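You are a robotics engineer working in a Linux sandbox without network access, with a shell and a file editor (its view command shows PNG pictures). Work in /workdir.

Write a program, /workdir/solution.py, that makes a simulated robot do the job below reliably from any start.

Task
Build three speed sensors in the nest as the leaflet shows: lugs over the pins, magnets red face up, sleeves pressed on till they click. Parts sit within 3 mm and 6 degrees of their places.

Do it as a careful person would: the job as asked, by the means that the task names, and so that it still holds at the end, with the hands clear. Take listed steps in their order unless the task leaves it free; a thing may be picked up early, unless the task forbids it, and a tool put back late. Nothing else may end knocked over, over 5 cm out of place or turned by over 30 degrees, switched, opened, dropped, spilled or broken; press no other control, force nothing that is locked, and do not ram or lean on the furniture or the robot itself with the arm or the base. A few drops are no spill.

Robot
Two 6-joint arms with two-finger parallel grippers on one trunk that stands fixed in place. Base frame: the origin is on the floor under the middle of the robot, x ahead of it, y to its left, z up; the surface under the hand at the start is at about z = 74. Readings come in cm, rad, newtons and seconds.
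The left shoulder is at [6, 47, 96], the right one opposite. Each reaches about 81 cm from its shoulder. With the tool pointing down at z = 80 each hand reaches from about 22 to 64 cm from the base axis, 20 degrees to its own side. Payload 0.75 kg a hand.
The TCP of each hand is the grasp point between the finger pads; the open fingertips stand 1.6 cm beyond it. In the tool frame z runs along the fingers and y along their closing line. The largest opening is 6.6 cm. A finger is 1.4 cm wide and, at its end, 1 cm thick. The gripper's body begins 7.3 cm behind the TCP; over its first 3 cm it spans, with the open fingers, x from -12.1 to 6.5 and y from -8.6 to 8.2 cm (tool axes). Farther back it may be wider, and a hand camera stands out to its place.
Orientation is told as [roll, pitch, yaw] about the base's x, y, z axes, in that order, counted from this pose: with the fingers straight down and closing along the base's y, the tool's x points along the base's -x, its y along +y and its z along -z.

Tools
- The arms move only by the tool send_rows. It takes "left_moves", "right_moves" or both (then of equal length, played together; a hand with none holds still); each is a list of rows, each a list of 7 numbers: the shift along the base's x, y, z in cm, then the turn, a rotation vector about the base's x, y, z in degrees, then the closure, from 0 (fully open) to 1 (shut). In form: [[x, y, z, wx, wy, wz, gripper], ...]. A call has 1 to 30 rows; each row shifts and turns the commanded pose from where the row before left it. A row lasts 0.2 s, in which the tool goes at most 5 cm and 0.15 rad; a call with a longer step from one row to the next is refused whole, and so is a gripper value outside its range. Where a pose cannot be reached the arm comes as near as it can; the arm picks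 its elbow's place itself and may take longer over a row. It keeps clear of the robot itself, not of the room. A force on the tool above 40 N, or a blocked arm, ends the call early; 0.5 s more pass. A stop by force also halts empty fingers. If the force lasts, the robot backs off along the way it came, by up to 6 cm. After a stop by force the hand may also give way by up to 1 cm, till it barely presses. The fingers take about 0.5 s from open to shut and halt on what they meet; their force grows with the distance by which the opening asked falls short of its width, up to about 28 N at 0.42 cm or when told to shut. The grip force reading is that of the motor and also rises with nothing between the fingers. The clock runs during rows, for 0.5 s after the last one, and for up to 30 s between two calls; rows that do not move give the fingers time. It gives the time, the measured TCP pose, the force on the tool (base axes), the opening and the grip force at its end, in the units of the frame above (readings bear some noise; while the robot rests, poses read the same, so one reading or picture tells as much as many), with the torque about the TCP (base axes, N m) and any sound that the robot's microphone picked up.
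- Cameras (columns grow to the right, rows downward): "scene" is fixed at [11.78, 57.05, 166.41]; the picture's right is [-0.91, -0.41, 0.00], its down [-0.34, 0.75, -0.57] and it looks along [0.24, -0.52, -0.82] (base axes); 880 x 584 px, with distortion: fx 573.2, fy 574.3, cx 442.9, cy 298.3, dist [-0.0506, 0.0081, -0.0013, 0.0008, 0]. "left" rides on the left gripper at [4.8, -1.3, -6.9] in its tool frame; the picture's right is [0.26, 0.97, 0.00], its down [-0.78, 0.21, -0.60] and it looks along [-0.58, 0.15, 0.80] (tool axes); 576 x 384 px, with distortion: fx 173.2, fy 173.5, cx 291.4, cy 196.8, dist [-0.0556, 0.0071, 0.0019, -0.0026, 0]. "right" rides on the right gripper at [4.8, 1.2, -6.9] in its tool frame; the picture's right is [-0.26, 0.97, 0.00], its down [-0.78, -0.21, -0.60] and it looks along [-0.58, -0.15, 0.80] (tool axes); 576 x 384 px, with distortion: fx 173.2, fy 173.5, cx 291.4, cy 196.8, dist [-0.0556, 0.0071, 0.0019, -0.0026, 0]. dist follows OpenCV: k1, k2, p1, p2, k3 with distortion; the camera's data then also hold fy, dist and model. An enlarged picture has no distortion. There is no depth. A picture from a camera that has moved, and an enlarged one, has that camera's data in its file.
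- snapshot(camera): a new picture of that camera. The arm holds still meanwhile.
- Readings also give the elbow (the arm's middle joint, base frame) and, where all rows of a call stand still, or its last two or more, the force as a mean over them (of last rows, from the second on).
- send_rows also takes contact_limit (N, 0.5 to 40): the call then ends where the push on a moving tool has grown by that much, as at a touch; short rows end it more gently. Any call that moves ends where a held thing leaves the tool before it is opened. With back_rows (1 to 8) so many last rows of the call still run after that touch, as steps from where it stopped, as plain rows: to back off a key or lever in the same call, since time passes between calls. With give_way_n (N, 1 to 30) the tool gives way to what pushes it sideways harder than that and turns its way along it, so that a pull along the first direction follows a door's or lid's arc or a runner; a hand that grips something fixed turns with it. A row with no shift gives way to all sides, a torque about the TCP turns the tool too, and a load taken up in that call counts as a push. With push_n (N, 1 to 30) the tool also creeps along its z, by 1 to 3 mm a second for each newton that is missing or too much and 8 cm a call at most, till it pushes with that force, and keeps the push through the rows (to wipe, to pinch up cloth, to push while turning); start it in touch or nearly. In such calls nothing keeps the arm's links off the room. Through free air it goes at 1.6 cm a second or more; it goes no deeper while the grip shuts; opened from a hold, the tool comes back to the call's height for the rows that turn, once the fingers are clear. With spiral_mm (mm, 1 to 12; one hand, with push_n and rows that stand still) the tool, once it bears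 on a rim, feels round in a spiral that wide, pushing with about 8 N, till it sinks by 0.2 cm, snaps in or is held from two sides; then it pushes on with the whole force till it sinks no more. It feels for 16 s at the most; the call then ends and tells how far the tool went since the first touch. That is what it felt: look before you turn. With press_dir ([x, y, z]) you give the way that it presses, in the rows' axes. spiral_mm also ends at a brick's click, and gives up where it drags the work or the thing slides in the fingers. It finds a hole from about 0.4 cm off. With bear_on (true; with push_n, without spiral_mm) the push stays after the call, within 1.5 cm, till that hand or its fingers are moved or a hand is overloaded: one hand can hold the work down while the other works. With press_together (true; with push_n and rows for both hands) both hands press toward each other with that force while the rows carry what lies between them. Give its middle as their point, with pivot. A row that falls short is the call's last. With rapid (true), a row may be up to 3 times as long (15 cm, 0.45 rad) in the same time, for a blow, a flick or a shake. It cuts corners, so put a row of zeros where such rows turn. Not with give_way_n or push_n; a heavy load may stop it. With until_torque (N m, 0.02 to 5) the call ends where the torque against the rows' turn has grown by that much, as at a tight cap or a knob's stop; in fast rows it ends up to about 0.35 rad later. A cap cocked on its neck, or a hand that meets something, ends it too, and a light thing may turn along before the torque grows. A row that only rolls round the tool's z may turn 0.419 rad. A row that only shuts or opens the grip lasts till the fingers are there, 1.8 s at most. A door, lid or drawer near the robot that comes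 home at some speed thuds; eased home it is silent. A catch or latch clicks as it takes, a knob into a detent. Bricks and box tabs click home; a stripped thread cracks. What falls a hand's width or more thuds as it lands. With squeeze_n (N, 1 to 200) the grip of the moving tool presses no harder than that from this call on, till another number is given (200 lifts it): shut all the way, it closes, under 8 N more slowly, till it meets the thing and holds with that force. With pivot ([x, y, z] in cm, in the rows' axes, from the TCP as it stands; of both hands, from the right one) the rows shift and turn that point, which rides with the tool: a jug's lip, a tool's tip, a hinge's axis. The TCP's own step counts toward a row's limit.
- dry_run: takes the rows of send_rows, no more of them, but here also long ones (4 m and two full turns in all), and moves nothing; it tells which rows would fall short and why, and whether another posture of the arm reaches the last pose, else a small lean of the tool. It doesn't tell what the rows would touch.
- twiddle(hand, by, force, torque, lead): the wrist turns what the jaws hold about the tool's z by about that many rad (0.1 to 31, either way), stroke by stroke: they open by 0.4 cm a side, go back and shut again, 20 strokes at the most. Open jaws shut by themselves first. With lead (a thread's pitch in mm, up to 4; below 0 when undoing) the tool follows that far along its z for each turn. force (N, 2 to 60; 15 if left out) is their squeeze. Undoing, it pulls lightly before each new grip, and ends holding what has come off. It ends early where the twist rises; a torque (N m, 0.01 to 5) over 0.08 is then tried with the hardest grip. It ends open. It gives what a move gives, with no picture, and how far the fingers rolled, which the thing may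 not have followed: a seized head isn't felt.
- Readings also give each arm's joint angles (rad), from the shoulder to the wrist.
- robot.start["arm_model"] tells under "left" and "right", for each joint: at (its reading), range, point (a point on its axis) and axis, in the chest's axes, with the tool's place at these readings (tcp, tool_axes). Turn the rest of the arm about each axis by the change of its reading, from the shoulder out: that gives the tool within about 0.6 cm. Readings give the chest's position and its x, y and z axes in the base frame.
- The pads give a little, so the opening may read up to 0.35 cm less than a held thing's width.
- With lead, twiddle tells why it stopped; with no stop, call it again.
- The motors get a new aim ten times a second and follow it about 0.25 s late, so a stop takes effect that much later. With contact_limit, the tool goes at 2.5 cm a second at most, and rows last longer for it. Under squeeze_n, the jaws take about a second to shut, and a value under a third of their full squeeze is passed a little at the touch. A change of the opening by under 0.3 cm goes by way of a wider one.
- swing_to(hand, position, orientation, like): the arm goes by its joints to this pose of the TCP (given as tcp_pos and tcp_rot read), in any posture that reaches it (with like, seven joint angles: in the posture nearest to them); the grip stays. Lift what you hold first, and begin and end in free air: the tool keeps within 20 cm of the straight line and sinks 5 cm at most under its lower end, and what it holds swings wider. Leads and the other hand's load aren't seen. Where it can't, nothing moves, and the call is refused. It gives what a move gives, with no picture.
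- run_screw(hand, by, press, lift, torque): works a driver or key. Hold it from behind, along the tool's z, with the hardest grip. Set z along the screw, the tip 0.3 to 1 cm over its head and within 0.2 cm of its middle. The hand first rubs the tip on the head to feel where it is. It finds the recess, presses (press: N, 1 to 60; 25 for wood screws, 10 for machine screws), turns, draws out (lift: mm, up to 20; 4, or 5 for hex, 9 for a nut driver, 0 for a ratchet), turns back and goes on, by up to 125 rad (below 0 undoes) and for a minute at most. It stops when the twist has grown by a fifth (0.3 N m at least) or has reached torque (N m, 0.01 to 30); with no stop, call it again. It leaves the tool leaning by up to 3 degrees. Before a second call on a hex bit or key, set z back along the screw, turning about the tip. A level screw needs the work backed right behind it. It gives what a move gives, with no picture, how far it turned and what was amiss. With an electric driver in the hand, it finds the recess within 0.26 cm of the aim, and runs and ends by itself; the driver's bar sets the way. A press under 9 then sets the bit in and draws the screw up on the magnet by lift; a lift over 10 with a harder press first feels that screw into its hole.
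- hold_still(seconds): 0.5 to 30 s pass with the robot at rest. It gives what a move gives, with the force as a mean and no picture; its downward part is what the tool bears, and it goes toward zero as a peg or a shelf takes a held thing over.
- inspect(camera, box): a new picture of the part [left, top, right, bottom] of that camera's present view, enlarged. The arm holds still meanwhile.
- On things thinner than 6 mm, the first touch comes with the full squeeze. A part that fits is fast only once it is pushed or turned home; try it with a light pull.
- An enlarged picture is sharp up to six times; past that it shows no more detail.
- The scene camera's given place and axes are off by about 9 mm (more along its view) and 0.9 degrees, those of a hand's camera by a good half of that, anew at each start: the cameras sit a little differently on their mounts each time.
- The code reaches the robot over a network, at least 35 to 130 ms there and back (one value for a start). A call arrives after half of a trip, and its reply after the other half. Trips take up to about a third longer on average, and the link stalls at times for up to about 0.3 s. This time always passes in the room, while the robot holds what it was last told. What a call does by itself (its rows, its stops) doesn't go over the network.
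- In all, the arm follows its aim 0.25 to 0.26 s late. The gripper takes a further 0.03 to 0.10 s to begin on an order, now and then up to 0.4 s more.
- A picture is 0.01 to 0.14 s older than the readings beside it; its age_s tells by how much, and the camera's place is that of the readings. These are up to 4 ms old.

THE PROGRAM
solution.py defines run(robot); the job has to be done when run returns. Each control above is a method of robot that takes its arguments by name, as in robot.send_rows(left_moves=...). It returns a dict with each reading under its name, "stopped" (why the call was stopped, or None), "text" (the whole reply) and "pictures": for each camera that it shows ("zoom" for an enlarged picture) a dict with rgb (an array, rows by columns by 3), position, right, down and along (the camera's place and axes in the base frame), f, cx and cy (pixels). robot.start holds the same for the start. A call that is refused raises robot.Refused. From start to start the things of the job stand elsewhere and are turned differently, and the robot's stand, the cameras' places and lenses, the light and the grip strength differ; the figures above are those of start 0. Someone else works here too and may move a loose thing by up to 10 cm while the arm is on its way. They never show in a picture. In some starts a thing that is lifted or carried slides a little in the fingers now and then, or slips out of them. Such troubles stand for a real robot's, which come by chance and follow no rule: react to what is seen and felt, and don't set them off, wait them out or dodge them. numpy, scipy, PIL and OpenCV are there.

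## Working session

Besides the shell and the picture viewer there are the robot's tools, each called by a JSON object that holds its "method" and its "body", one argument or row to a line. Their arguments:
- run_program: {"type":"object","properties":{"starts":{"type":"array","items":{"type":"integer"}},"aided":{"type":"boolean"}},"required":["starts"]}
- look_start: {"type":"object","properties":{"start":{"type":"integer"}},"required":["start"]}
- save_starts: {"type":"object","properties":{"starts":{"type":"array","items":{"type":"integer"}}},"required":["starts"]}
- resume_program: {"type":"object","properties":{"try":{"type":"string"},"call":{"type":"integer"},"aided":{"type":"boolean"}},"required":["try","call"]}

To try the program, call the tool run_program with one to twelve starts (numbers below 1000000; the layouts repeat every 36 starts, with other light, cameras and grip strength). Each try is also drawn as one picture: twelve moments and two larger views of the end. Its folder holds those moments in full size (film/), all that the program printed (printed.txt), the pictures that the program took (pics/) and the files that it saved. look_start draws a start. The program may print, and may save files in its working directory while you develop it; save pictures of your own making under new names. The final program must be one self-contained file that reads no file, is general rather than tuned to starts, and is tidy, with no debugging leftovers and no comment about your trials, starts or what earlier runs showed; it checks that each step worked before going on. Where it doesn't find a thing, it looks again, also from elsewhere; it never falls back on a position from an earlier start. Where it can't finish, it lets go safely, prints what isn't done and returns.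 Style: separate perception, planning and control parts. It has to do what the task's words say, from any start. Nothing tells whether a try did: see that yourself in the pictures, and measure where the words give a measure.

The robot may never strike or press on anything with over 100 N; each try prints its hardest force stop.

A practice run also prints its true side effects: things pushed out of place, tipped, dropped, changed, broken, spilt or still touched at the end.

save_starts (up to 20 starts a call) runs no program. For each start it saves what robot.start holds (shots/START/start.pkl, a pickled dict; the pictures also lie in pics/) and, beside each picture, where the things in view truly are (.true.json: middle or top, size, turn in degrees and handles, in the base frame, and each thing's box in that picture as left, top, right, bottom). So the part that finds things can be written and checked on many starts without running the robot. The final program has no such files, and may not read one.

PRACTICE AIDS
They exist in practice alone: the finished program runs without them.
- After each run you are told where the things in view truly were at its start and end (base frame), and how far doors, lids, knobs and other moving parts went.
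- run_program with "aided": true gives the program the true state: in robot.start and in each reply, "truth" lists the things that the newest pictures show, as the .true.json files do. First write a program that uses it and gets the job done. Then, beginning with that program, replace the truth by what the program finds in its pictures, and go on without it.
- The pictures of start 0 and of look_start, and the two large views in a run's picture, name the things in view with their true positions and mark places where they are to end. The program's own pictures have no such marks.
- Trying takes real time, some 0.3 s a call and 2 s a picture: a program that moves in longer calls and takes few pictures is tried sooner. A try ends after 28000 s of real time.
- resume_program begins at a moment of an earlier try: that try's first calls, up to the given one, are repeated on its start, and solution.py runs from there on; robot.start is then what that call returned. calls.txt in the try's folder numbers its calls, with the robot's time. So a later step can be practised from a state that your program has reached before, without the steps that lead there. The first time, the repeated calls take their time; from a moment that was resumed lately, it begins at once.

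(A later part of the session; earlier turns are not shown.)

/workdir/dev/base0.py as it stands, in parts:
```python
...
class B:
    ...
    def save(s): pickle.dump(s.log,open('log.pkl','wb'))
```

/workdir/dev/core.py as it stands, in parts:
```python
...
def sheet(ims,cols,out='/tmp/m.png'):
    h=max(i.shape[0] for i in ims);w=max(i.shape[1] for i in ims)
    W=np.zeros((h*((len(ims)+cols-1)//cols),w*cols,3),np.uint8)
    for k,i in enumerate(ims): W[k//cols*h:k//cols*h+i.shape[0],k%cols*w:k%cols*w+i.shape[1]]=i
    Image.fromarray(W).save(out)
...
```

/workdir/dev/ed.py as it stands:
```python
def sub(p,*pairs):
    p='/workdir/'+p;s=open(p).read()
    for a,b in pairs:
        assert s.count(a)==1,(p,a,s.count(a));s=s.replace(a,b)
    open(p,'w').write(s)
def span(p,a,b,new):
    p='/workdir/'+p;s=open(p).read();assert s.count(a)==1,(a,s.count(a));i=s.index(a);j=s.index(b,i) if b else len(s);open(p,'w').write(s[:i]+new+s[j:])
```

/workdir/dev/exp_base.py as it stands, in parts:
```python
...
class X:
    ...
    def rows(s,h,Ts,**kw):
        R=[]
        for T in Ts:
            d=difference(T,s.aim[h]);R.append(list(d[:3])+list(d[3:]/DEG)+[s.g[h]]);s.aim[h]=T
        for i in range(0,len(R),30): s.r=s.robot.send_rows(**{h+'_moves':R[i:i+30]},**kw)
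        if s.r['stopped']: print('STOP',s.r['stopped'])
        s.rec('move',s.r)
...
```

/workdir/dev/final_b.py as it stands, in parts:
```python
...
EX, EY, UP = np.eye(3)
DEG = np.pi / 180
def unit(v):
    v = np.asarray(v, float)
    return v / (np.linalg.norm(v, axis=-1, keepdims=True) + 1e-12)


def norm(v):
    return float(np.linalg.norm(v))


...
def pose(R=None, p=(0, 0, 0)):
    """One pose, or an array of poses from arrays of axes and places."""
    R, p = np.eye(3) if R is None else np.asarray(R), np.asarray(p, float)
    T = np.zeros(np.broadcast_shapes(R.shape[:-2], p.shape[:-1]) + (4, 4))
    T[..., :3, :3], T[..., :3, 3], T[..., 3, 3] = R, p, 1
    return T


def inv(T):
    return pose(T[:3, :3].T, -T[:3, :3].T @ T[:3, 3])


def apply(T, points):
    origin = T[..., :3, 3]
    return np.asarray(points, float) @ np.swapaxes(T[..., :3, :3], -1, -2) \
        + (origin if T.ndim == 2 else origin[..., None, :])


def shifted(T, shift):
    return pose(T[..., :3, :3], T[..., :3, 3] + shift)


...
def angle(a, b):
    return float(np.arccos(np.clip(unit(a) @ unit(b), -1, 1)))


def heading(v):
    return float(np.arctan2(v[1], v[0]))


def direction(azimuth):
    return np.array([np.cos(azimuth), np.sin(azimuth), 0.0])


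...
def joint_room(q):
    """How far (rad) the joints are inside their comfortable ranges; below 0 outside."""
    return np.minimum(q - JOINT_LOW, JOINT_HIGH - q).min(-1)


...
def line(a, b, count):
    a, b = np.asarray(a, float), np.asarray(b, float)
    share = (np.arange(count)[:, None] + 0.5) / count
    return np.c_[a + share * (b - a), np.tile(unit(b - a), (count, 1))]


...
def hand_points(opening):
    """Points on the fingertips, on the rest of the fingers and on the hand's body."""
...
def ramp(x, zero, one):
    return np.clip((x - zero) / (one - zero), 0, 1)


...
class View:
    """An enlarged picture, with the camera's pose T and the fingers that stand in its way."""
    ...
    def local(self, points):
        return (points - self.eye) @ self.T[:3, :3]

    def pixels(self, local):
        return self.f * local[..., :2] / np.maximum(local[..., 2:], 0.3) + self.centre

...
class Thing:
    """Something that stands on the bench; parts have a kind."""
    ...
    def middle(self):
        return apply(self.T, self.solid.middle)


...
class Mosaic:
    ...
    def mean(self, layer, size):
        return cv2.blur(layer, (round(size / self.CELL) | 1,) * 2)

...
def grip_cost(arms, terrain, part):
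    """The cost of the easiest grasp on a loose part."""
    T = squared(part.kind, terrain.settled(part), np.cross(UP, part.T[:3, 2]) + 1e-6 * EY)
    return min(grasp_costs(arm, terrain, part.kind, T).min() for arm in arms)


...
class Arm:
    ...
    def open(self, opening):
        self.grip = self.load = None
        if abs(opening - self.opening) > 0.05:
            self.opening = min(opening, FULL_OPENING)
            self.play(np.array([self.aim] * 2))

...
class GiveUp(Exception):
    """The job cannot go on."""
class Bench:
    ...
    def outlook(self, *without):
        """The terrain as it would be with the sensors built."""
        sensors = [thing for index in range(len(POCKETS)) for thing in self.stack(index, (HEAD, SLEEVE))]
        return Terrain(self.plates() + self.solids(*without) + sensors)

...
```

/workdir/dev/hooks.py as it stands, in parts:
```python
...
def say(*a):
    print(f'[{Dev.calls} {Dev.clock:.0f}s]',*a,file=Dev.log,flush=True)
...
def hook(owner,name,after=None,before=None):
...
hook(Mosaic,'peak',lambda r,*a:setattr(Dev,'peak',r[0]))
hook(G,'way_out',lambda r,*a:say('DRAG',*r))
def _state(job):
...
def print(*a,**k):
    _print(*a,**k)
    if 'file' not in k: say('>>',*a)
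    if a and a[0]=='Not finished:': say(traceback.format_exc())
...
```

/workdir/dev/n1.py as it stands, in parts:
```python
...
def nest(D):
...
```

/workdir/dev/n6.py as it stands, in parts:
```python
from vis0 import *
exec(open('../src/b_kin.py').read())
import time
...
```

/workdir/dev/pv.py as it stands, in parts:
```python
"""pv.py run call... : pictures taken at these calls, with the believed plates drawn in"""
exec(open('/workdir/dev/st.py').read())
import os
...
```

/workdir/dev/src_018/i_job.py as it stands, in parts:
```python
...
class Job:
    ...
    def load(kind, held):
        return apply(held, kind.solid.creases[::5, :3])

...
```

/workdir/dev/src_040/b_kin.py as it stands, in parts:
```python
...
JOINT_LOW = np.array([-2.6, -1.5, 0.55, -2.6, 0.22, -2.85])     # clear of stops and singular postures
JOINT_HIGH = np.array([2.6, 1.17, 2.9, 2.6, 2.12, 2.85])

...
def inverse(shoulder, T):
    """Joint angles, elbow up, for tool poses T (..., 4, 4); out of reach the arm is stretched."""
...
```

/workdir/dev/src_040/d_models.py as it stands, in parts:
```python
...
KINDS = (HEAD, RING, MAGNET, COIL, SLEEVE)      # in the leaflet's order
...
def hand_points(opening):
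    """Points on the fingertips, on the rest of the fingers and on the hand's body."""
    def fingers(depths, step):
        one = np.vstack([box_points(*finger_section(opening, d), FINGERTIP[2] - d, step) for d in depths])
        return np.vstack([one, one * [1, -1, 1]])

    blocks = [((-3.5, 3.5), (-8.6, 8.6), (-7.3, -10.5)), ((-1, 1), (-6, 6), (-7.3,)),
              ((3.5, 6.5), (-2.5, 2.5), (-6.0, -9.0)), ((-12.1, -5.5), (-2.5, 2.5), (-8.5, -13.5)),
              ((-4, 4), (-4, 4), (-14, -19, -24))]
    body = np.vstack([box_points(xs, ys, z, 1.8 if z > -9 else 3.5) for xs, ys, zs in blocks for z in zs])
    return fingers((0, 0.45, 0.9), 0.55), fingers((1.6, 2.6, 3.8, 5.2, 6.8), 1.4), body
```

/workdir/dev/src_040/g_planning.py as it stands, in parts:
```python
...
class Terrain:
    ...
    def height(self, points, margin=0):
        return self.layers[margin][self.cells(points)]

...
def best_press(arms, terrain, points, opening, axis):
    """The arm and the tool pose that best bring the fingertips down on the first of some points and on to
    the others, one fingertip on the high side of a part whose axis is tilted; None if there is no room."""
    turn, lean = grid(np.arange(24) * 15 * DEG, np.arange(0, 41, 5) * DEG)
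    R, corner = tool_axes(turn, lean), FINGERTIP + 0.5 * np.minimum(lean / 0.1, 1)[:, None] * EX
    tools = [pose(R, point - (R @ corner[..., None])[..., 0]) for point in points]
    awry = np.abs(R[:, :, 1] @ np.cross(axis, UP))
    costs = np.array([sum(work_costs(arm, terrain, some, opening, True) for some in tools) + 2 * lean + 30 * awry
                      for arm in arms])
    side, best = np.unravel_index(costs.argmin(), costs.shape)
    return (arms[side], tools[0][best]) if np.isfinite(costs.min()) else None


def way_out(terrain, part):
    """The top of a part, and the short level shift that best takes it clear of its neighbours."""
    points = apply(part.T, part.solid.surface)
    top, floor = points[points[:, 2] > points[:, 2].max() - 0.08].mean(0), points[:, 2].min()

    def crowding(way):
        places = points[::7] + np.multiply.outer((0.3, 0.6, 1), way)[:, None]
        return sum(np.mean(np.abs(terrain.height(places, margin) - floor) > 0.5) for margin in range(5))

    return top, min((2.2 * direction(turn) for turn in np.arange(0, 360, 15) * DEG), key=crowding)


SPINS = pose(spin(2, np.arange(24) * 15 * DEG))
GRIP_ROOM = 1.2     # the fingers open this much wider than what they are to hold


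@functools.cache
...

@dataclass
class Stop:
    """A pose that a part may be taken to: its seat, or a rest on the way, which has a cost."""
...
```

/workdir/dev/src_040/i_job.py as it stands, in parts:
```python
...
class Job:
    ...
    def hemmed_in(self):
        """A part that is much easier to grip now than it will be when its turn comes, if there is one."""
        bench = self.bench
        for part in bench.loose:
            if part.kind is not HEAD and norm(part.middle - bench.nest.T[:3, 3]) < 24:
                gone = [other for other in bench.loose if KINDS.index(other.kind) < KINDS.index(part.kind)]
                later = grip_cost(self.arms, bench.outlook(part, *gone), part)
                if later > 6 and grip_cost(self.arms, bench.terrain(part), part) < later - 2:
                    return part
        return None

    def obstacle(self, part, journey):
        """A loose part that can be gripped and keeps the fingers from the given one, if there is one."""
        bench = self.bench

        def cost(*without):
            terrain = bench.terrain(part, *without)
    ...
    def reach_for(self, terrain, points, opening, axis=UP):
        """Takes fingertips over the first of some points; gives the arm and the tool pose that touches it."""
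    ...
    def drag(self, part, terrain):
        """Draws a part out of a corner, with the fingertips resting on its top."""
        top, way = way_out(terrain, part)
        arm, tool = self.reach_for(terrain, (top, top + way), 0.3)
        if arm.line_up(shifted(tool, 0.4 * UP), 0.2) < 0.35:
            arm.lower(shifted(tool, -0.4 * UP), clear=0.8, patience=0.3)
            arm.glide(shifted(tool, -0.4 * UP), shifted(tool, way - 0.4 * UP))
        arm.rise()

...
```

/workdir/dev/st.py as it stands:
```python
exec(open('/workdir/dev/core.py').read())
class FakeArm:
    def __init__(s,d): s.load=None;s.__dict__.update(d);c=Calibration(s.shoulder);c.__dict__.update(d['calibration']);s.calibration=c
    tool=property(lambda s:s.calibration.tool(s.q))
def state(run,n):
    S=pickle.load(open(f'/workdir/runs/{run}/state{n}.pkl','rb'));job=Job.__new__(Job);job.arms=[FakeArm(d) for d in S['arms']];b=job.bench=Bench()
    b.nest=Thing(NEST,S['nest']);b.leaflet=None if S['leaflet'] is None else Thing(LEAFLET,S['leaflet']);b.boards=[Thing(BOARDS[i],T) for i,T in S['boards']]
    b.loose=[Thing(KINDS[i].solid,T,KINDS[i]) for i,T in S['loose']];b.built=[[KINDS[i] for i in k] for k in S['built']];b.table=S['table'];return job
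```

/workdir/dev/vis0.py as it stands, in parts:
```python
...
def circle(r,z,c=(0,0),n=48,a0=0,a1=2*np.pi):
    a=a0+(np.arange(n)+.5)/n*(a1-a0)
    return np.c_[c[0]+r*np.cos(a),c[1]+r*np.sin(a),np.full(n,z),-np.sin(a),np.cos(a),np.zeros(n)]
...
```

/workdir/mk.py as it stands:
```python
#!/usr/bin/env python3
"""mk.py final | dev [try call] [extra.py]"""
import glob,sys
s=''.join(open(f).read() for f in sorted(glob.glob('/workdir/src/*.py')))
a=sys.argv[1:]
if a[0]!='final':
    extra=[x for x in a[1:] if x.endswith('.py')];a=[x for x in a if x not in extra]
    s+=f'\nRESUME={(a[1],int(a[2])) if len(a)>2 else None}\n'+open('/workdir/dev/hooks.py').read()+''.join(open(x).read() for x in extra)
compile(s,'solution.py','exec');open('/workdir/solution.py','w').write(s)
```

{"method": "run_program", "body": {
  "starts": [32]
}}

```text
start 32: the program ran to its end; ended at 20 s after 9 calls; force stops 0; side effects: none; picture: runs/044_start32/film.png
truly, at the start (base frame, cm): sensor head middle [66.5, 28.3, 77.2], turned 21.0 degrees; seal ring middle [61.1, -0.5, 74.4], turned 29.0 degrees; ring magnet middle [40.0, 27.3, 74.8], turned 88.0 degrees; copper coil middle [49.2, -15.4, 75.4], turned -172.0 degrees; sensor head middle [40.2, -0.4, 77.2], turned -106.0 degrees; seal ring middle [36.6, -18.4, 74.4], turned 123.0 degrees; ring magnet middle [37.0, 16.9, 74.4], turned -118.0 degrees; copper coil middle [56.1, -16.6, 74.8], turned -130.0 degrees; sensor head middle [41.1, 42.6, 77.2], turned -75.0 degrees; seal ring middle [48.5, -44.3, 74.4], turned -49.0 degrees; ring magnet middle [42.8, 10.7, 74.4], turned 109.0 degrees; copper coil middle [59.3, -21.5, 74.8], turned 68.0 degrees; sensor sleeve middle [50.6, -32.8, 76.6], turned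 -128.0 degrees; sensor sleeve middle [36.2, -37.4, 75.8], turned -95.0 degrees; sensor sleeve middle [61.0, -16.2, 75.8], turned -47.0 degrees; coil kit board middle [49.5, -30.5, 74.6], turned -90.0 degrees
truly, at the end (base frame, cm): sensor head middle [66.5, 28.3, 77.2], turned 21.0 degrees; seal ring middle [61.1, -0.5, 74.4], turned 29.0 degrees; ring magnet middle [40.0, 27.3, 74.8], turned 88.0 degrees; copper coil middle [49.2, -15.4, 75.4], turned -172.0 degrees; sensor head middle [40.2, -0.4, 77.2], turned -106.0 degrees; seal ring middle [36.6, -18.4, 74.4], turned 123.0 degrees; ring magnet middle [37.0, 16.9, 74.4], turned -118.0 degrees; copper coil middle [56.1, -16.6, 74.8], turned -130.0 degrees; sensor head middle [41.1, 42.6, 77.2], turned -75.0 degrees; seal ring middle [48.5, -44.3, 74.4], turned -49.0 degrees; ring magnet middle [42.8, 10.7, 74.4], turned 109.0 degrees; copper coil middle [59.3, -21.5, 74.8], turned 68.0 degrees; sensor sleeve middle [50.6, -32.8, 76.6], turned -128.0 degrees; sensor sleeve middle [61.0, -16.2, 75.8], turned -47.0 degrees; head kit board middle [48.5, 23.3, 75.2], turned -96.0 degrees; coil kit board middle [49.5, -30.5, 74.6], turned -90.0 degrees
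0.5148940120724831
0.2725525595494245
```

```bash
cd /workdir; export OMP_NUM_THREADS=1; python3 - <<'E'
exec(open('/workdir/dev/core.py').read())
ims=[]
for im,T,f,c,tool,mount,w in pickle.load(open('runs/044_start32/side.pkl','rb')):
    v=View(dict(rgb=im,f=f,cx=c[0],cy=c[1]),T);I=(255*(im.clip(0,255)/255.)**.5).astype(np.uint8).copy()
    print(I.shape,v.eye,tool[:3,3])
    for pts,col in zip(hand_points(round(w,1)),((255,255,0),(0,255,0),(255,0,0))):
        for u in v.pixels(v.local(apply(tool,pts))): cv2.circle(I,tuple(int(k) for k in u),1,col,-1)
    u=v.pixels(v.local(apply(tool,mount[:3,3])));cv2.circle(I,tuple(int(k) for k in u),4,(0,255,255),1)
    ims.append(I)
sheet(ims,1)
E
```

```text
(384, 576, 3) [ 31.269 -21.967  92.555] [38.12 15.78 89.8 ]
(384, 576, 3) [ 33.491 -15.507  91.383] [38.12 15.78 89.8 ]
```

View /tmp/m.png

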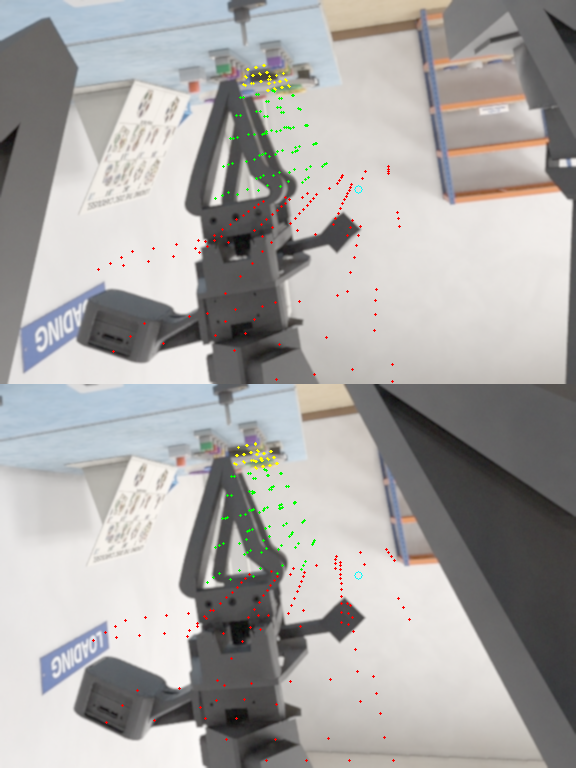

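```bash
cd /workdir; export OMP_NUM_THREADS=1; python3 - <<'E'
exec(open('/workdir/dev/core.py').read())
# align on the hand's outline by hand-picked points, then measure the housing
(im,T,f,c,tool,mount,w)=pickle.load(open('runs/044_start32/side.pkl','rb'))[1]
I=cv2.resize((255*(im.clip(0,255)/255.)**.5).astype(np.uint8)[40:300,160:400],None,fx=3.5,fy=3.5,interpolation=cv2.INTER_CUBIC)
for k in range(0,240,20): cv2.line(I,(int((k+.5)*3.5),0),(int((k+.5)*3.5),10),(255,0,0));cv2.putText(I,str(k+160),(int(k*3.5),22),0,.4,(255,0,0))
for k in range(0,260,20): cv2.line(I,(0,int((k+.5)*3.5)),(10,int((k+.5)*3.5)),(255,0,0));cv2.putText(I,str(k+40),(12,int(k*3.5)+5),0,.4,(255,0,0))
Image.fromarray(I).save('/tmp/m.png');print(f,c,apply(inv(tool),T[:3,3]),mount)
E
```

```text
483.4 [153.   59.1] [  4.688 -31.278  -1.592] [[ 0.253 -0.776 -0.578  4.579]
 [ 0.967  0.203  0.151 -1.701]
 [ 0.    -0.597  0.802 -6.63 ]
 [ 0.     0.     0.     1.   ]]
```

View /tmp/m.png

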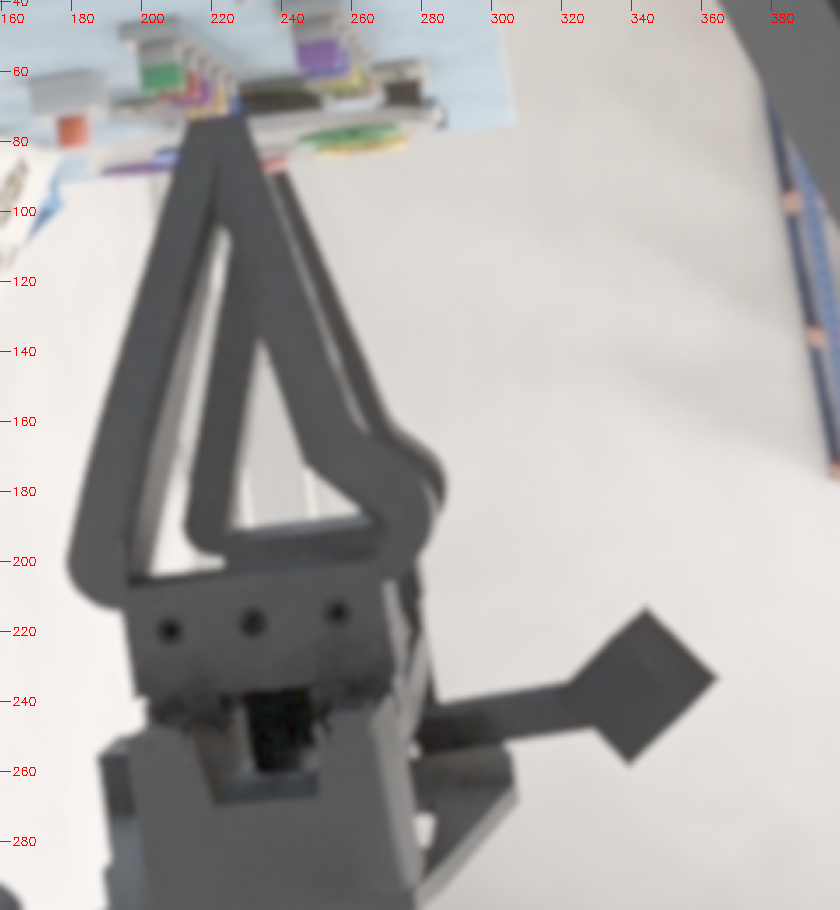

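```bash
cd /workdir; export OMP_NUM_THREADS=1; cat > /tmp/e1.py <<'E'
exec(open('/workdir/dev/ed.py').read())
sub('src/d_models.py',("((3.5, 6.5), (-2.5, 2.5), (-6.0, -9.0)), ((-12.1, -5.5), (-2.5, 2.5), (-8.5, -13.5)),\n              ((-4, 4), (-4, 4), (-14, -19, -24))]",
 "((3.5, 5.6), (-2.5, 2.5), (-6.3,)), ((3.5, 6.6), (-2.5, 2.5), (-7.6, -9.0)),\n              ((-12.1, -5.5), (-2.5, 2.5), (-8.5, -13.5)), ((-4, 4), (-4, 4), (-14, -19, -24))]"))
E
python3 /tmp/e1.py; cat > /tmp/c6.py <<'E'
exec(open('/workdir/dev/st.py').read())
job=state('042_start32',178);b=job.bench
p=min(b.loose,key=lambda p:norm(p.middle[:2]-[61.1,-0.5]))
gone=[o for o in b.loose if KINDS.index(o.kind)<KINDS.index(p.kind)]
t0=time.time()
for name,terrain in (('now',b.terrain(p)),('later',b.outlook(p,*gone))):
  print(name,' y:',*[f'{y:5.1f}' for y in np.arange(-6,6.1,1)])
  for x in np.arange(61.5,57.4,-0.5):
    print(f'x {x:5.1f}',*[f'{grip_cost(job.arms,terrain,Thing(p.solid,pose(p.T[:3,:3],[x,y,p.T[2,3]]),p.kind)):5.1f}' for y in np.arange(-6,6.1,1)])
print(time.time()-t0)
E
python3 /tmp/c6.py
```

```text
now  y:  -6.0  -5.0  -4.0  -3.0  -2.0  -1.0   0.0   1.0   2.0   3.0   4.0   5.0   6.0
x  61.5   2.7   3.0   3.3   inf   inf   inf   inf   inf   inf   7.2   3.3   3.0   2.7
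x  61.0   1.8   2.8   3.1   3.5   inf   inf   inf   inf   inf   3.5   3.1   2.8   1.8
x  60.5   1.6   3.2   3.6   6.7   inf   inf   inf   inf   inf   6.7   6.4   6.1   1.6
x  60.0   1.9   3.3   6.2   6.5   6.8   inf   inf   inf   6.8   6.5   6.2   3.3   1.9
x  59.5   1.7   6.1   6.1   6.3   6.7   inf   inf   inf   6.7   6.3   6.1   6.1   1.7
x  59.0   6.0   6.1   6.5   6.9   inf   inf   inf   inf   inf   6.9   6.5   6.1   6.0
x  58.5   6.6   inf   inf   inf   inf   inf   inf   inf   inf   inf   inf   7.1   6.6
x  58.0   7.0   inf   inf   inf   inf   inf   inf   inf   inf   inf   inf   inf   7.0
x  57.5   inf   inf   inf   inf   inf   inf   inf   inf   inf   inf   inf   inf   inf
later  y:  -6.0  -5.0  -4.0  -3.0  -2.0  -1.0   0.0   1.0   2.0   3.0   4.0   5.0   6.0
x  61.5   inf   inf   inf   inf   inf   inf   inf   inf   inf   inf   inf   inf   inf
x  61.0   inf   inf   inf   inf   inf   inf   inf   inf   inf   inf   inf   inf   6.5
x  60.5   inf   inf   inf   inf   inf   inf   inf   inf   inf   inf   inf   inf   7.2
x  60.0   inf   inf   inf   inf   inf   inf   inf   inf   inf   inf   inf   inf   7.0
x  59.5   inf   inf   inf   inf   inf   inf   inf   inf   inf   inf   inf   inf   7.0
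x  59.0   inf   inf   inf   inf   inf   inf   inf   inf   inf   inf   inf   inf   inf
x  58.5   inf   inf   inf   inf   inf   inf   inf   inf   inf   inf   inf   inf   inf
x  58.0   inf   inf   inf   inf   inf   inf   inf   inf   inf   inf   inf   inf   inf
x  57.5   inf   inf   inf   inf   inf   inf   inf   inf   inf   inf   inf   inf   inf
2.0279929637908936
```

```bash
cd /workdir; export OMP_NUM_THREADS=1; cat > /tmp/e2.py <<'E'
exec(open('/workdir/dev/ed.py').read())
sub('src/b_kin.py',("[2.6, 1.17, 2.9","[2.6, 1.19, 2.9"))
sub('src/g_planning.py',
("""+ ramp(q[:, 4], 0.5, 0.22) \\
        + 2 * np.arccos""","""+ ramp(q[:, 4], 0.5, 0.22) + 5 * ramp(q[:, 1], 1.165, 1.19) \\
        + 2 * np.arccos"""),
("np.arange(0, 41, 5) * DEG","np.arange(0, 46, 5) * DEG"))
span('src/g_planning.py','def way_out(','SPINS = ','')
sub('src/g_planning.py',('''@dataclass
class Stop:''','''def way_out(arms, terrain, part):
    """Where fingertips begin and end a short pull that takes a part clear of its neighbours and towards
    an easy grasp; None if there is no room for them. They rest on its top, or hook into a wide hole there."""
    points = apply(part.T, part.solid.surface)
    top, floor = points[points[:, 2] > points[:, 2].max() - 0.08], points[:, 2].min()
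    middle = top.mean(0)
    play = max(np.linalg.norm(top - middle, axis=1).min() - 0.6, 0)

    def trouble(way):
        places = points[::7] + np.multiply.outer((0.3, 0.6, 1), way)[:, None]
        crowding = sum(np.mean(np.abs(terrain.height(places, margin) - floor) > 0.5) for margin in range(5))
        ahead = (Thing(part.solid, shifted(part.T, pulls * way), part.kind) for pulls in (1, 2))
        return crowding + 0.01 * sum(min(grip_cost(arms, terrain, thing), 10) for thing in ahead)

    for way in sorted((2.2 * direction(turn) for turn in np.arange(0, 360, 15) * DEG), key=trouble)[:8]:
        ends = middle + play * unit(way) + np.outer((0, 1), way)
        if best_press(arms, terrain, ends, HOOK, UP):
            return ends
    return None


@dataclass
class Stop:'''),
("GRIP_ROOM = 1.2     # the fingers open this much wider than what they are to hold\n","GRIP_ROOM = 1.2     # the fingers open this much wider than what they are to hold\nHOOK = 0.3          # their opening when they pull a part along\n"))
sub('src/i_job.py',
('''                later = grip_cost(self.arms, bench.outlook(part, *gone), part)
                if later > 6 and grip_cost(self.arms, bench.terrain(part), part) < later - 2:
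                    return part
        return None
''','''                later = grip_cost(self.arms, bench.outlook(part, *gone), part)
                if later > 6 and (grip_cost(self.arms, bench.terrain(part), part) < later - 2 or self.stranded(part)):
                    return part
        return None

    def stranded(self, part):
        """Whether a part could not be gripped even with all other loose parts gone, but can be drawn out."""
        return np.isinf(grip_cost(self.arms, self.bench.terrain(*self.bench.loose), part)) \\
            and way_out(self.arms, self.bench.terrain(part), part) is not None
'''),
("much easier to grip now","much easier to get at now"),
('''        top, way = way_out(terrain, part)
        arm, tool = self.reach_for(terrain, (top, top + way), 0.3)
''','''        ends = way_out(self.arms, terrain, part)
        if ends is None:
            return
        arm, tool = self.reach_for(terrain, ends, HOOK)
'''),
("shifted(tool, way - 0.4 * UP))","shifted(tool, ends[1] - ends[0] - 0.4 * UP))"))
sub('dev/hooks.py',("say('DRAG',*r)","say('DRAG',r is not None and r.ravel())"))
E
cat dev/ed.py; python3 /tmp/e2.py; grep -n -A4 "costs\[rows\] = (10" src/g_planning.py; sed -n 168,176p src/g_planning.py
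cat > /tmp/c7.py <<'E'
exec(open('/workdir/dev/st.py').read())
import os
def old(terrain, part):
    points = apply(part.T, part.solid.surface)
    top, floor = points[points[:, 2] > points[:, 2].max() - 0.08].mean(0), points[:, 2].min()
    def crowding(way):
        places = points[::7] + np.multiply.outer((0.3, 0.6, 1), way)[:, None]
        return sum(np.mean(np.abs(terrain.height(places, margin) - floor) > 0.5) for margin in range(5))
    return top, min((2.2 * direction(turn) for turn in np.arange(0, 360, 15) * DEG), key=crowding)
for run in ('042_start32','042_start28'):
    n0=min(int(f[5:-4]) for f in os.listdir(f'/workdir/runs/{run}') if f.startswith('state'));job=state(run,n0);b=job.bench
    h=job.hemmed_in();print(run,'hemmed',h and (h.kind.name,h.middle))
    for p in b.loose:
        t=b.terrain(p);c=grip_cost(job.arms,t,p)
        if c>8:
            t0=time.time();e=way_out(job.arms,t,p);print(p.kind.name,p.middle,c,'old',*old(t,p),'new',e is not None and (e[0],e[1]-e[0]),time.time()-t0)
            if e is not None:
                a,W=best_press(job.arms,t,e,HOOK,UP);print(a.side,inverse(a.shoulder,W),inverse(a.shoulder,shifted(W,e[1]-e[0])),angle(W[:3,2],-UP)/DEG)
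E
python3 /tmp/c7.py
```

```text
def sub(p,*pairs):
    p='/workdir/'+p;s=open(p).read()
    for a,b in pairs:
        assert s.count(a)==1,(p,a,s.count(a));s=s.replace(a,b)
    open(p,'w').write(s)
def span(p,a,b,new):
    p='/workdir/'+p;s=open(p).read();assert s.count(a)==1,(a,s.count(a));i=s.index(a);j=s.index(b,i) if b else len(s);open(p,'w').write(s[:i]+new+s[j:])
151:    costs[rows] = (10 if fine else 2.5) * ramp(q[:, 2], 0.97, 0.5) + ramp(q[:, 4], 0.5, 0.22) + 5 * ramp(q[:, 1], 1.165, 1.19) \
152-        + 2 * np.arccos(np.clip(-tools[rows, 2, 2], -1, 1)) ** 2 + 4 * np.abs(tools[rows, 2, 1]) \
153-        + 0.1 * np.abs(q[:, 5]) + 0.1 * np.abs(q[:, 3]) + 0.5 * np.maximum(tools[rows, 2, 0], 0)
154-    costs[rows[joint_room(inverse(arm.shoulder, shifted(tools[rows], 7 * UP))) < -0.05]] = np.inf
155-    rows = np.flatnonzero(np.isfinite(costs))
    tools = [pose(R, point - (R @ corner[..., None])[..., 0]) for point in points]
    awry = np.abs(R[:, :, 1] @ np.cross(axis, UP))
    costs = np.array([sum(work_costs(arm, terrain, some, opening, True) for some in tools) + 2 * lean + 30 * awry
                      for arm in arms])
    side, best = np.unravel_index(costs.argmin(), costs.shape)
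    return (arms[side], tools[0][best]) if np.isfinite(costs.min()) else None


SPINS = pose(spin(2, np.arange(24) * 15 * DEG))
042_start32 hemmed ('ring', array([61.089, -0.016, 74.43 ]))
ring [61.089 -0.016 74.43 ] inf old [61.089 -0.016 74.83 ] [0.569 2.125 0.   ] new (array([60.989, -0.389, 74.83 ]), array([-0.569, -2.125,  0.   ])) 0.37647390365600586
right [ 0.682  1.161  0.815  0.193  0.39  -0.252] [ 0.659  1.08   0.984  0.297  0.309 -0.373] 45.00000000011461
042_start28 hemmed None
head [56.428  9.803 76.044] inf old [55.468  9.639 78.678] [-0.  -2.2  0. ] new (array([55.468,  9.639, 78.678]), array([-1.556,  1.556,  0.   ])) 0.7269191741943359
left [-0.661  0.908  1.02   0.062  0.868 -0.17 ] [-0.656  0.825  1.185  0.064  0.787 -0.17 ] 20.000000000314866
```

```bash
cd /workdir; export OMP_NUM_THREADS=1; python3 - <<'E'
exec(open('/workdir/dev/ed.py').read())
span('src/g_planning.py','    costs[rows] = (10 if fine','    costs[rows[joint_room(inverse(arm','''    costs[rows] = (10 if fine else 2.5) * ramp(q[:, 2], 0.97, 0.5) + 5 * ramp(q[:, 1], 1.165, 1.19) \\
        + ramp(q[:, 4], 0.5, 0.22) + 0.1 * np.abs(q[:, 5]) + 0.1 * np.abs(q[:, 3]) \\
        + 2 * np.arccos(np.clip(-tools[rows, 2, 2], -1, 1)) ** 2 + 4 * np.abs(tools[rows, 2, 1]) \\
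        + 0.5 * np.maximum(tools[rows, 2, 0], 0)
''')
E
cat > /tmp/c8.py <<'E'
exec(open('/workdir/dev/st.py').read())
import os
run='042_start28'
n0=min(int(f[5:-4]) for f in os.listdir(f'/workdir/runs/{run}') if f.startswith('state'));job=state(run,n0);b=job.bench;print(n0,b.nest.T[:3,3],[(x.T[:3,3],heading(x.T[:3,0])/DEG) for x in b.boards])
part=min(b.loose,key=lambda p:norm(p.middle[:2]-[56.4,9.8]));terrain=b.terrain(part);print(part.T)
points = apply(part.T, part.solid.surface);floor=points[:,2].min();top=points[points[:, 2] > points[:, 2].max() - 0.08].mean(0)
for turn in np.arange(0,360,15):
    way=2.2*direction(turn*DEG)
    places = points[::7] + np.multiply.outer((0.3, 0.6, 1), way)[:, None]
    crowding = sum(np.mean(np.abs(terrain.height(places, margin) - floor) > 0.5) for margin in range(5))
    print(turn,round(crowding,3),[round(grip_cost(job.arms, terrain, Thing(part.solid, shifted(part.T, k * way), part.kind)),1) for k in (1,2)],best_press(job.arms,terrain,(top,top+way),HOOK,UP) is not None)
E
python3 /tmp/c8.py; cat runs/04[01]_start28/printed.txt
```

```text
174 [46.032  6.544 76.5  ] [(array([ 40.763, -21.547,  74.   ]), -8.174066833583817), (array([44.504, 34.063, 74.   ]), -0.36702961284027136)]
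[[-0.244  0.211  0.947 54.619]
 [ 0.237  0.959 -0.152 10.256]
 [-0.94   0.188 -0.284 75.756]
 [ 0.     0.     0.     1.   ]]
0 0.008 [np.float64(inf), np.float64(inf)] True
15 0.01 [np.float64(inf), np.float64(inf)] True
30 0.007 [np.float64(inf), np.float64(inf)] True
45 0.004 [np.float64(inf), np.float64(inf)] True
60 0.004 [np.float64(inf), np.float64(inf)] True
75 0.014 [np.float64(inf), np.float64(inf)] True
90 0.021 [np.float64(inf), np.float64(10.6)] True
105 0.014 [np.float64(inf), np.float64(6.5)] True
120 0.02 [np.float64(13.0), np.float64(9.7)] True
135 0.047 [np.float64(6.6), np.float64(3.5)] True
150 0.087 [np.float64(4.1), np.float64(2.0)] True
165 0.136 [np.float64(4.2), np.float64(2.0)] True
180 0.156 [np.float64(4.4), np.float64(2.0)] True
195 0.136 [np.float64(4.6), np.float64(2.4)] True
210 0.087 [np.float64(5.0), np.float64(3.0)] True
225 0.047 [np.float64(9.2), np.float64(3.8)] True
240 0.017 [np.float64(inf), np.float64(inf)] True
255 0.001 [np.float64(inf), np.float64(inf)] True
270 0.0 [np.float64(inf), np.float64(inf)] True
285 0.0 [np.float64(inf), np.float64(inf)] True
300 0.0 [np.float64(inf), np.float64(inf)] True
315 0.001 [np.float64(inf), np.float64(inf)] True
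330 0.004 [np.float64(inf), np.float64(inf)] True
345 0.007 [np.float64(inf), np.float64(inf)] True
Setback: there was no grip on a head
Setback: the sleeve does not go in
Setback: a sleeve is not where it was seen
Sensor 1 is built.
Sensor 2 is built.
Sensor 3 is built.
```

View /workdir/runs/042_start28/film.png

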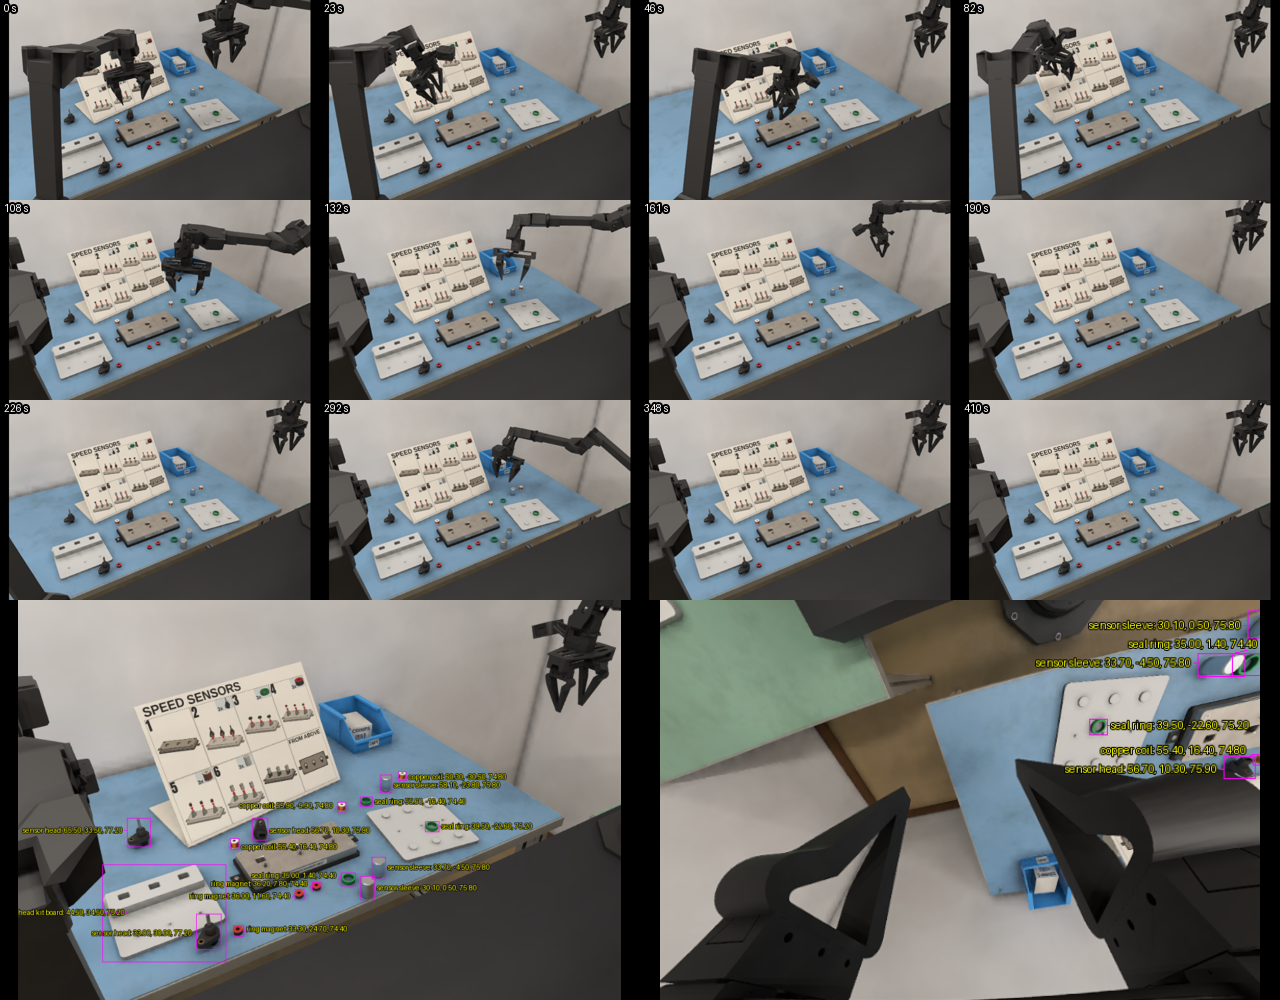

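```bash
cd /workdir; cat > dev/z2.py <<'E'

def _early(job):
    if any(job.bench.built) and not job.unchecked: raise GiveUp('dev stop')
hook(Job,'advance',None,_early)
E
./mk.py dev 042_start32 178 dev/z2.py
```

```text
(no output)
```

{"method": "resume_program", "body": {
  "try": "042_start32",
  "call": 178
}}

```text
start 32: the program ran to its end; ended at 857 s after 248 calls; force stops 0; side effects: none; picture: runs/045_start32/film.png
truly, at the start (base frame, cm): sensor head middle [66.5, 28.3, 77.2], turned 21.0 degrees; seal ring middle [61.1, -0.5, 74.4], turned 29.0 degrees; ring magnet middle [40.0, 27.3, 74.8], turned 88.0 degrees; copper coil middle [49.2, -15.4, 75.4], turned -172.0 degrees; sensor head middle [40.2, -0.4, 77.2], turned -106.0 degrees; seal ring middle [36.6, -18.4, 74.4], turned 123.0 degrees; ring magnet middle [37.0, 16.9, 74.4], turned -118.0 degrees; copper coil middle [56.1, -16.6, 74.8], turned -130.0 degrees; sensor head middle [41.1, 42.6, 77.2], turned -75.0 degrees; seal ring middle [48.5, -44.3, 74.4], turned -49.0 degrees; ring magnet middle [42.8, 10.7, 74.4], turned 109.0 degrees; copper coil middle [59.3, -21.5, 74.8], turned 68.0 degrees; sensor sleeve middle [50.6, -32.8, 76.6], turned -128.0 degrees; sensor sleeve middle [36.2, -37.4, 75.8], turned -95.0 degrees; sensor sleeve middle [61.0, -16.2, 75.8], turned -47.0 degrees; coil kit board middle [49.5, -30.5, 74.6], turned -90.0 degrees
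truly, at the end (base frame, cm): sensor head middle [66.5, 28.3, 77.2], turned 21.0 degrees; seal ring middle [38.9, -7.4, 74.4], turned -76.0 degrees; ring magnet middle [40.0, 27.3, 74.8], turned 88.0 degrees; copper coil middle [49.2, -15.4, 75.4], turned -172.0 degrees; sensor head middle [50.4, -10.5, 78.2], turned -91.0 degrees; seal ring middle [36.6, -18.4, 74.4], turned 123.0 degrees; ring magnet middle [37.0, 16.9, 74.4], turned -118.0 degrees; copper coil middle [56.1, -16.6, 74.8], turned -130.0 degrees; sensor head middle [41.1, 42.6, 77.2], turned -75.0 degrees; seal ring middle [48.5, -44.3, 74.4], turned -49.0 degrees; ring magnet middle [42.8, 10.7, 74.4], turned 109.0 degrees; copper coil middle [59.3, -21.5, 74.8], turned 68.0 degrees; sensor sleeve middle [50.6, -32.8, 76.6], turned -128.0 degrees; sensor sleeve middle [36.2, -37.4, 75.8], turned -95.0 degrees; sensor sleeve middle [61.0, -16.2, 75.8], turned -47.0 degrees; coil kit board middle [49.5, -30.5, 74.6], turned -90.0 degrees
Setback: there was no grip on a ring
Setback: there was no grip on a ring
Setback: there was no grip on a ring
Setback: there was no grip on a ring
Setback: there was no grip on a ring
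Setback: there was no grip on a ring
Setback: there was no grip on a ring
Not finished: dev stop
Sensor 1 lacks its ring, magnet, coil, sleeve.
Sensor 2 lacks its head, ring, magnet, coil, sleeve.
Sensor 3 lacks its head, ring, magnet, coil, sleeve.
```

```bash
cd /workdir; ./lg 045_start32 178 400 "recheck\|STATE\|identify nothing" 260 | head -80
```

```text
178 DRAG [60.99 -0.39 74.83 60.42 -2.51 74.83]
178 MOVE ring [61.09 -0.02 74.43] tilt 0.0 yaw -0 to 1 stops 170
178 grasp left cost inf d 2.71 lean -0 az 0 q [-0.71 1.91 0.2 -3.14 2.11 -2.43]
178 DRAG [60.99 -0.39 74.83 60.42 -2.51 74.83]
187 lined: left 0.06 rt [0.1 0.4] turn [-0.8 0.9 0.2] Fz 5.0 [-0.4 -0.2] [0.4 0.2] [-0.3 -0.5] [-0. 0.4] [-0. 0.3]
191 lowered: left 0.20 rt [-0.2 0.2] turn [-0.4 0.3 0.1] Fz 10.1 [0.1 0.4] z75.32 z75.06 z75.02
193 >> Setback: there was no grip on a ring
202 #0 identify ring e0.86 c1.00 n388 [61.28 -0.39 74.45] tilt 0.4 yaw -0
202 DRAG [61.18 -0.76 74.85 60.61 -2.89 74.85]
202 MOVE ring [61.28 -0.39 74.45] tilt 0.0 yaw 0 to 1 stops 170
202 grasp left cost inf d 2.71 lean -0 az 0 q [-0.71 1.91 0.2 -3.14 2.11 -2.43]
202 DRAG [61.18 -0.76 74.85 60.61 -2.89 74.85]
210 lined: left -0.20 rt [-1.1 0.] turn [-0.4 0.7 0.2] Fz 5.2 [-0.4 0.4] [-0.5 0.4] [-1.1 0.2] [0.2 0.] [-0.7 0.3]
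213 lowered: left 0.21 rt [0.2 0.] turn [-0.2 0.5 0.2] Fz 8.4 z75.40 z75.13 z75.02
215 >> Setback: there was no grip on a ring
225 #1 identify ring e0.87 c1.00 n387 [61.2 -0.65 74.41] tilt 0.0 yaw 0
225 DRAG [61.2 -1.04 74.81 61.2 -3.24 74.81]
225 MOVE ring [61.2 -0.65 74.41] tilt 0.0 yaw 0 to 1 stops 170
225 grasp left cost inf d 2.71 lean -0 az 0 q [-0.72 1.91 0.2 -3.14 2.11 -2.43]
225 DRAG [61.2 -1.04 74.81 61.2 -3.24 74.81]
234 lined: left -0.03 rt [0.3 0.8] turn [-0.4 -0.1 0.] Fz 3.5 [-1.5 1.3] [-2.2 0.9] [-0.8 0.5] [-0.6 0.9] [0.7 -1.3]
238 lowered: left 0.21 rt [0.8 0.7] turn [-0.3 -0.1 0.] Fz 10.6 z75.53 z75.19 z75.00 z74.98
240 >> Setback: there was no grip on a ring
250 #2 identify ring e0.91 c1.00 n391 [61.41 -0.97 74.4] tilt 0.1 yaw 0
250 DRAG [61.41 -1.36 74.8 61.41 -3.56 74.8]
250 MOVE ring [61.41 -0.97 74.4] tilt 0.0 yaw 0 to 1 stops 170
250 grasp left cost inf d 2.71 lean -0 az 0 q [-0.72 1.91 0.2 -3.14 2.1 -2.43]
250 DRAG [61.41 -1.36 74.8 61.41 -3.56 74.8]
258 lined: left -0.26 rt [-0.8 0.2] turn [-0.9 1. 0.] Fz 4.9 [-0.1 -1.2] [-0.9 1.3] [-0.6 -0.5] [0.3 -0.7]
261 lowered: left 0.26 rt [0.4 0.2] turn [-0.5 0.6 0.1] Fz 5.1 z75.30 z75.03 z75.00
263 >> Setback: there was no grip on a ring
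273 #3 identify ring e0.87 c1.00 n392 [61.42 -1.21 74.43] tilt 0.2 yaw 0
273 DRAG [61.42 -1.6 74.83 61.42 -3.8 74.83]
273 MOVE ring [61.42 -1.21 74.43] tilt 0.0 yaw 0 to 1 stops 170
273 grasp left cost inf d 2.71 lean -0 az 0 q [-0.72 1.91 0.2 -3.14 2.1 -2.42]
273 DRAG [61.42 -1.6 74.83 61.42 -3.8 74.83]
281 lined: left 0.00 rt [-1.1 -0.] turn [-1. 1.2 0.2] Fz 4.7 [-0.1 -0.] [-0.7 -0.3] [0.4 0.5] [-1.3 -0.6]
285 lowered: left 0.22 rt [0. -0.8] turn [-0.2 0.3 -0.3] Fz 5.7 [-1.1 -0.] z75.36 z75.32 z75.02
287 >> Setback: there was no grip on a ring
297 #4 identify ring e0.82 c1.00 n389 [61.87 -2.09 74.41] tilt 0.3 yaw -0
297 DRAG [61.77 -2.47 74.81 61.2 -4.59 74.81]
297 MOVE ring [61.87 -2.09 74.41] tilt 0.0 yaw -0 to 1 stops 170
297 grasp left cost inf d 2.71 lean -0 az 0 q [-0.72 1.9 0.2 -3.14 2.1 -2.42]
297 DRAG [61.77 -2.47 74.81 61.2 -4.59 74.81]
306 lined: left -0.53 rt [-2.5 0.4] turn [-0.6 0.9 0.] Fz -0.7 [0. -1.1] [-0.7 0.1] [-1.6 -1.1] [0.1 -0.1] [0.6 0.1]
316 lined: left 0.37 rt [2.4 0.2] turn [1. -1.5 -0.1] Fz -2.2 [0.4 0.8] [0. -0.2] [0.2 0.5] [0.7 -1.1] [-0.8 -0.1] [-0.4 0.2] [-1.1 0.8] [0.4 -0.7] [1.7 -0.2]
317 >> Setback: there was no grip on a ring
327 #5 identify ring e0.84 c1.00 n388 [61.87 -2.11 74.44] tilt 0.4 yaw -0
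327 DRAG [61.77 -2.49 74.84 61.2 -4.61 74.84]
327 MOVE ring [61.87 -2.11 74.44] tilt 0.0 yaw -0 to 1 stops 170
327 grasp left cost inf d 2.71 lean -0 az -0 q [-0.72 1.9 0.2 -3.14 2.1 -2.42]
327 DRAG [61.77 -2.49 74.84 61.2 -4.61 74.84]
337 lined: left 0.08 rt [-0.2 0.6] turn [-0.2 -0. 0.1] Fz 4.3 [1. 0.1] [-0.7 0.4] [-0.1 -0.1] [0.1 0.] [-1.5 -0.3] [-0.4 -0.6]
340 lowered: left 0.27 rt [1.3 1.] turn [0.4 -0.5 -0.1] Fz 3.3 [-0.2 0.6] z75.07 z75.02
342 >> Setback: there was no grip on a ring
352 #6 identify ring e0.84 c1.00 n388 [61.35 -2.79 74.39] tilt 0.3 yaw -0
352 MOVE ring [61.35 -2.79 74.39] tilt 0.0 yaw -0 to 1 stops 170
352 grasp right cost 12.8 d 2.71 lean 37 az 45 q [0.65 1.18 0.73 0.15 0.58 -0.23]
355 #7 confirm ring e0.82 c1.00 n194 moved [0.01 0.03 0.05] [0.08 -0.1 0.]
355 grasp right cost 13.2 d 2.71 lean 37 az 45 q [0.65 1.18 0.73 0.15 0.59 -0.23]
359 #8 confirm ring e0.80 c1.00 n387 moved [-0. 0.02 0.01] [0.09 0.08 -0.]
370 lined: left -0.03 rt [-0.8 -0.6] turn [0.9 -1.2 -0.] Fz -1.5 [3.9 0.9] [0.3 0.4] [-0.1 0.4] [1.4 1.1] [-0.1 0.1] [0.6 0.4] [0.9 -0.] [0.2 0.4] [0.4 0.3] [2.6 -0.3]
371 closed 2.53 24.3
373 #9 held ring e0.70 c0.91 n145 moved [0.02 -0.01 0.05] [0.25 -0.02 -0.]
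373 stop ('[39. -7. 74.] tilt 0.0 yaw -75', False)
376 intruder None pic 32 worth 0.0
377 #10 held ring e0.68 c1.00 n145 moved [-0.01 0. -0.] [-0.04 0.01 0.]
382 lined: left -0.19 rt [-0.4 0.4] turn [-0. 0.3 0.1] Fz 3.3 [-1.7 -2.4] [-0.8 0.8] [-1. -0.1] [0.1 0.4]
384 lowered: left 0.43 rt [-0.4 0.3] turn [0.1 0.1 -0.1] Fz 11.1 z74.47 z74.35
387 MOVE head [40.12 -0.09 77.29] tilt 0.0 yaw -15 to 0 stops 1
387 grasp right cost 0.3 d 1.88 lean 8 az 30 q [0.95 0.95 0.97 -0.06 1.11 0.45]
389 #11 confirm head e0.93 c0.98 n210 moved [0.01 -0.02 -0.] [0.13 -0.06 -0.06]
389 grasp right cost 0.3 d 1.88 lean 8 az 29 q [0.95 0.95 0.97 -0.06 1.11 0.46]
393 #12 confirm head e0.92 c0.99 n416 moved [0.01 0.01 0.01] [0.13 -0.09 -0.04]
398 lined: left 0.04 rt [0.2 0.1] turn [-0.6 0.2 0.1] Fz 3.4 [1.7 0.5] [0.4 0.5] [-0.6 -0.1] [-1.6 0.3]
399 closed 1.72 24.8
```

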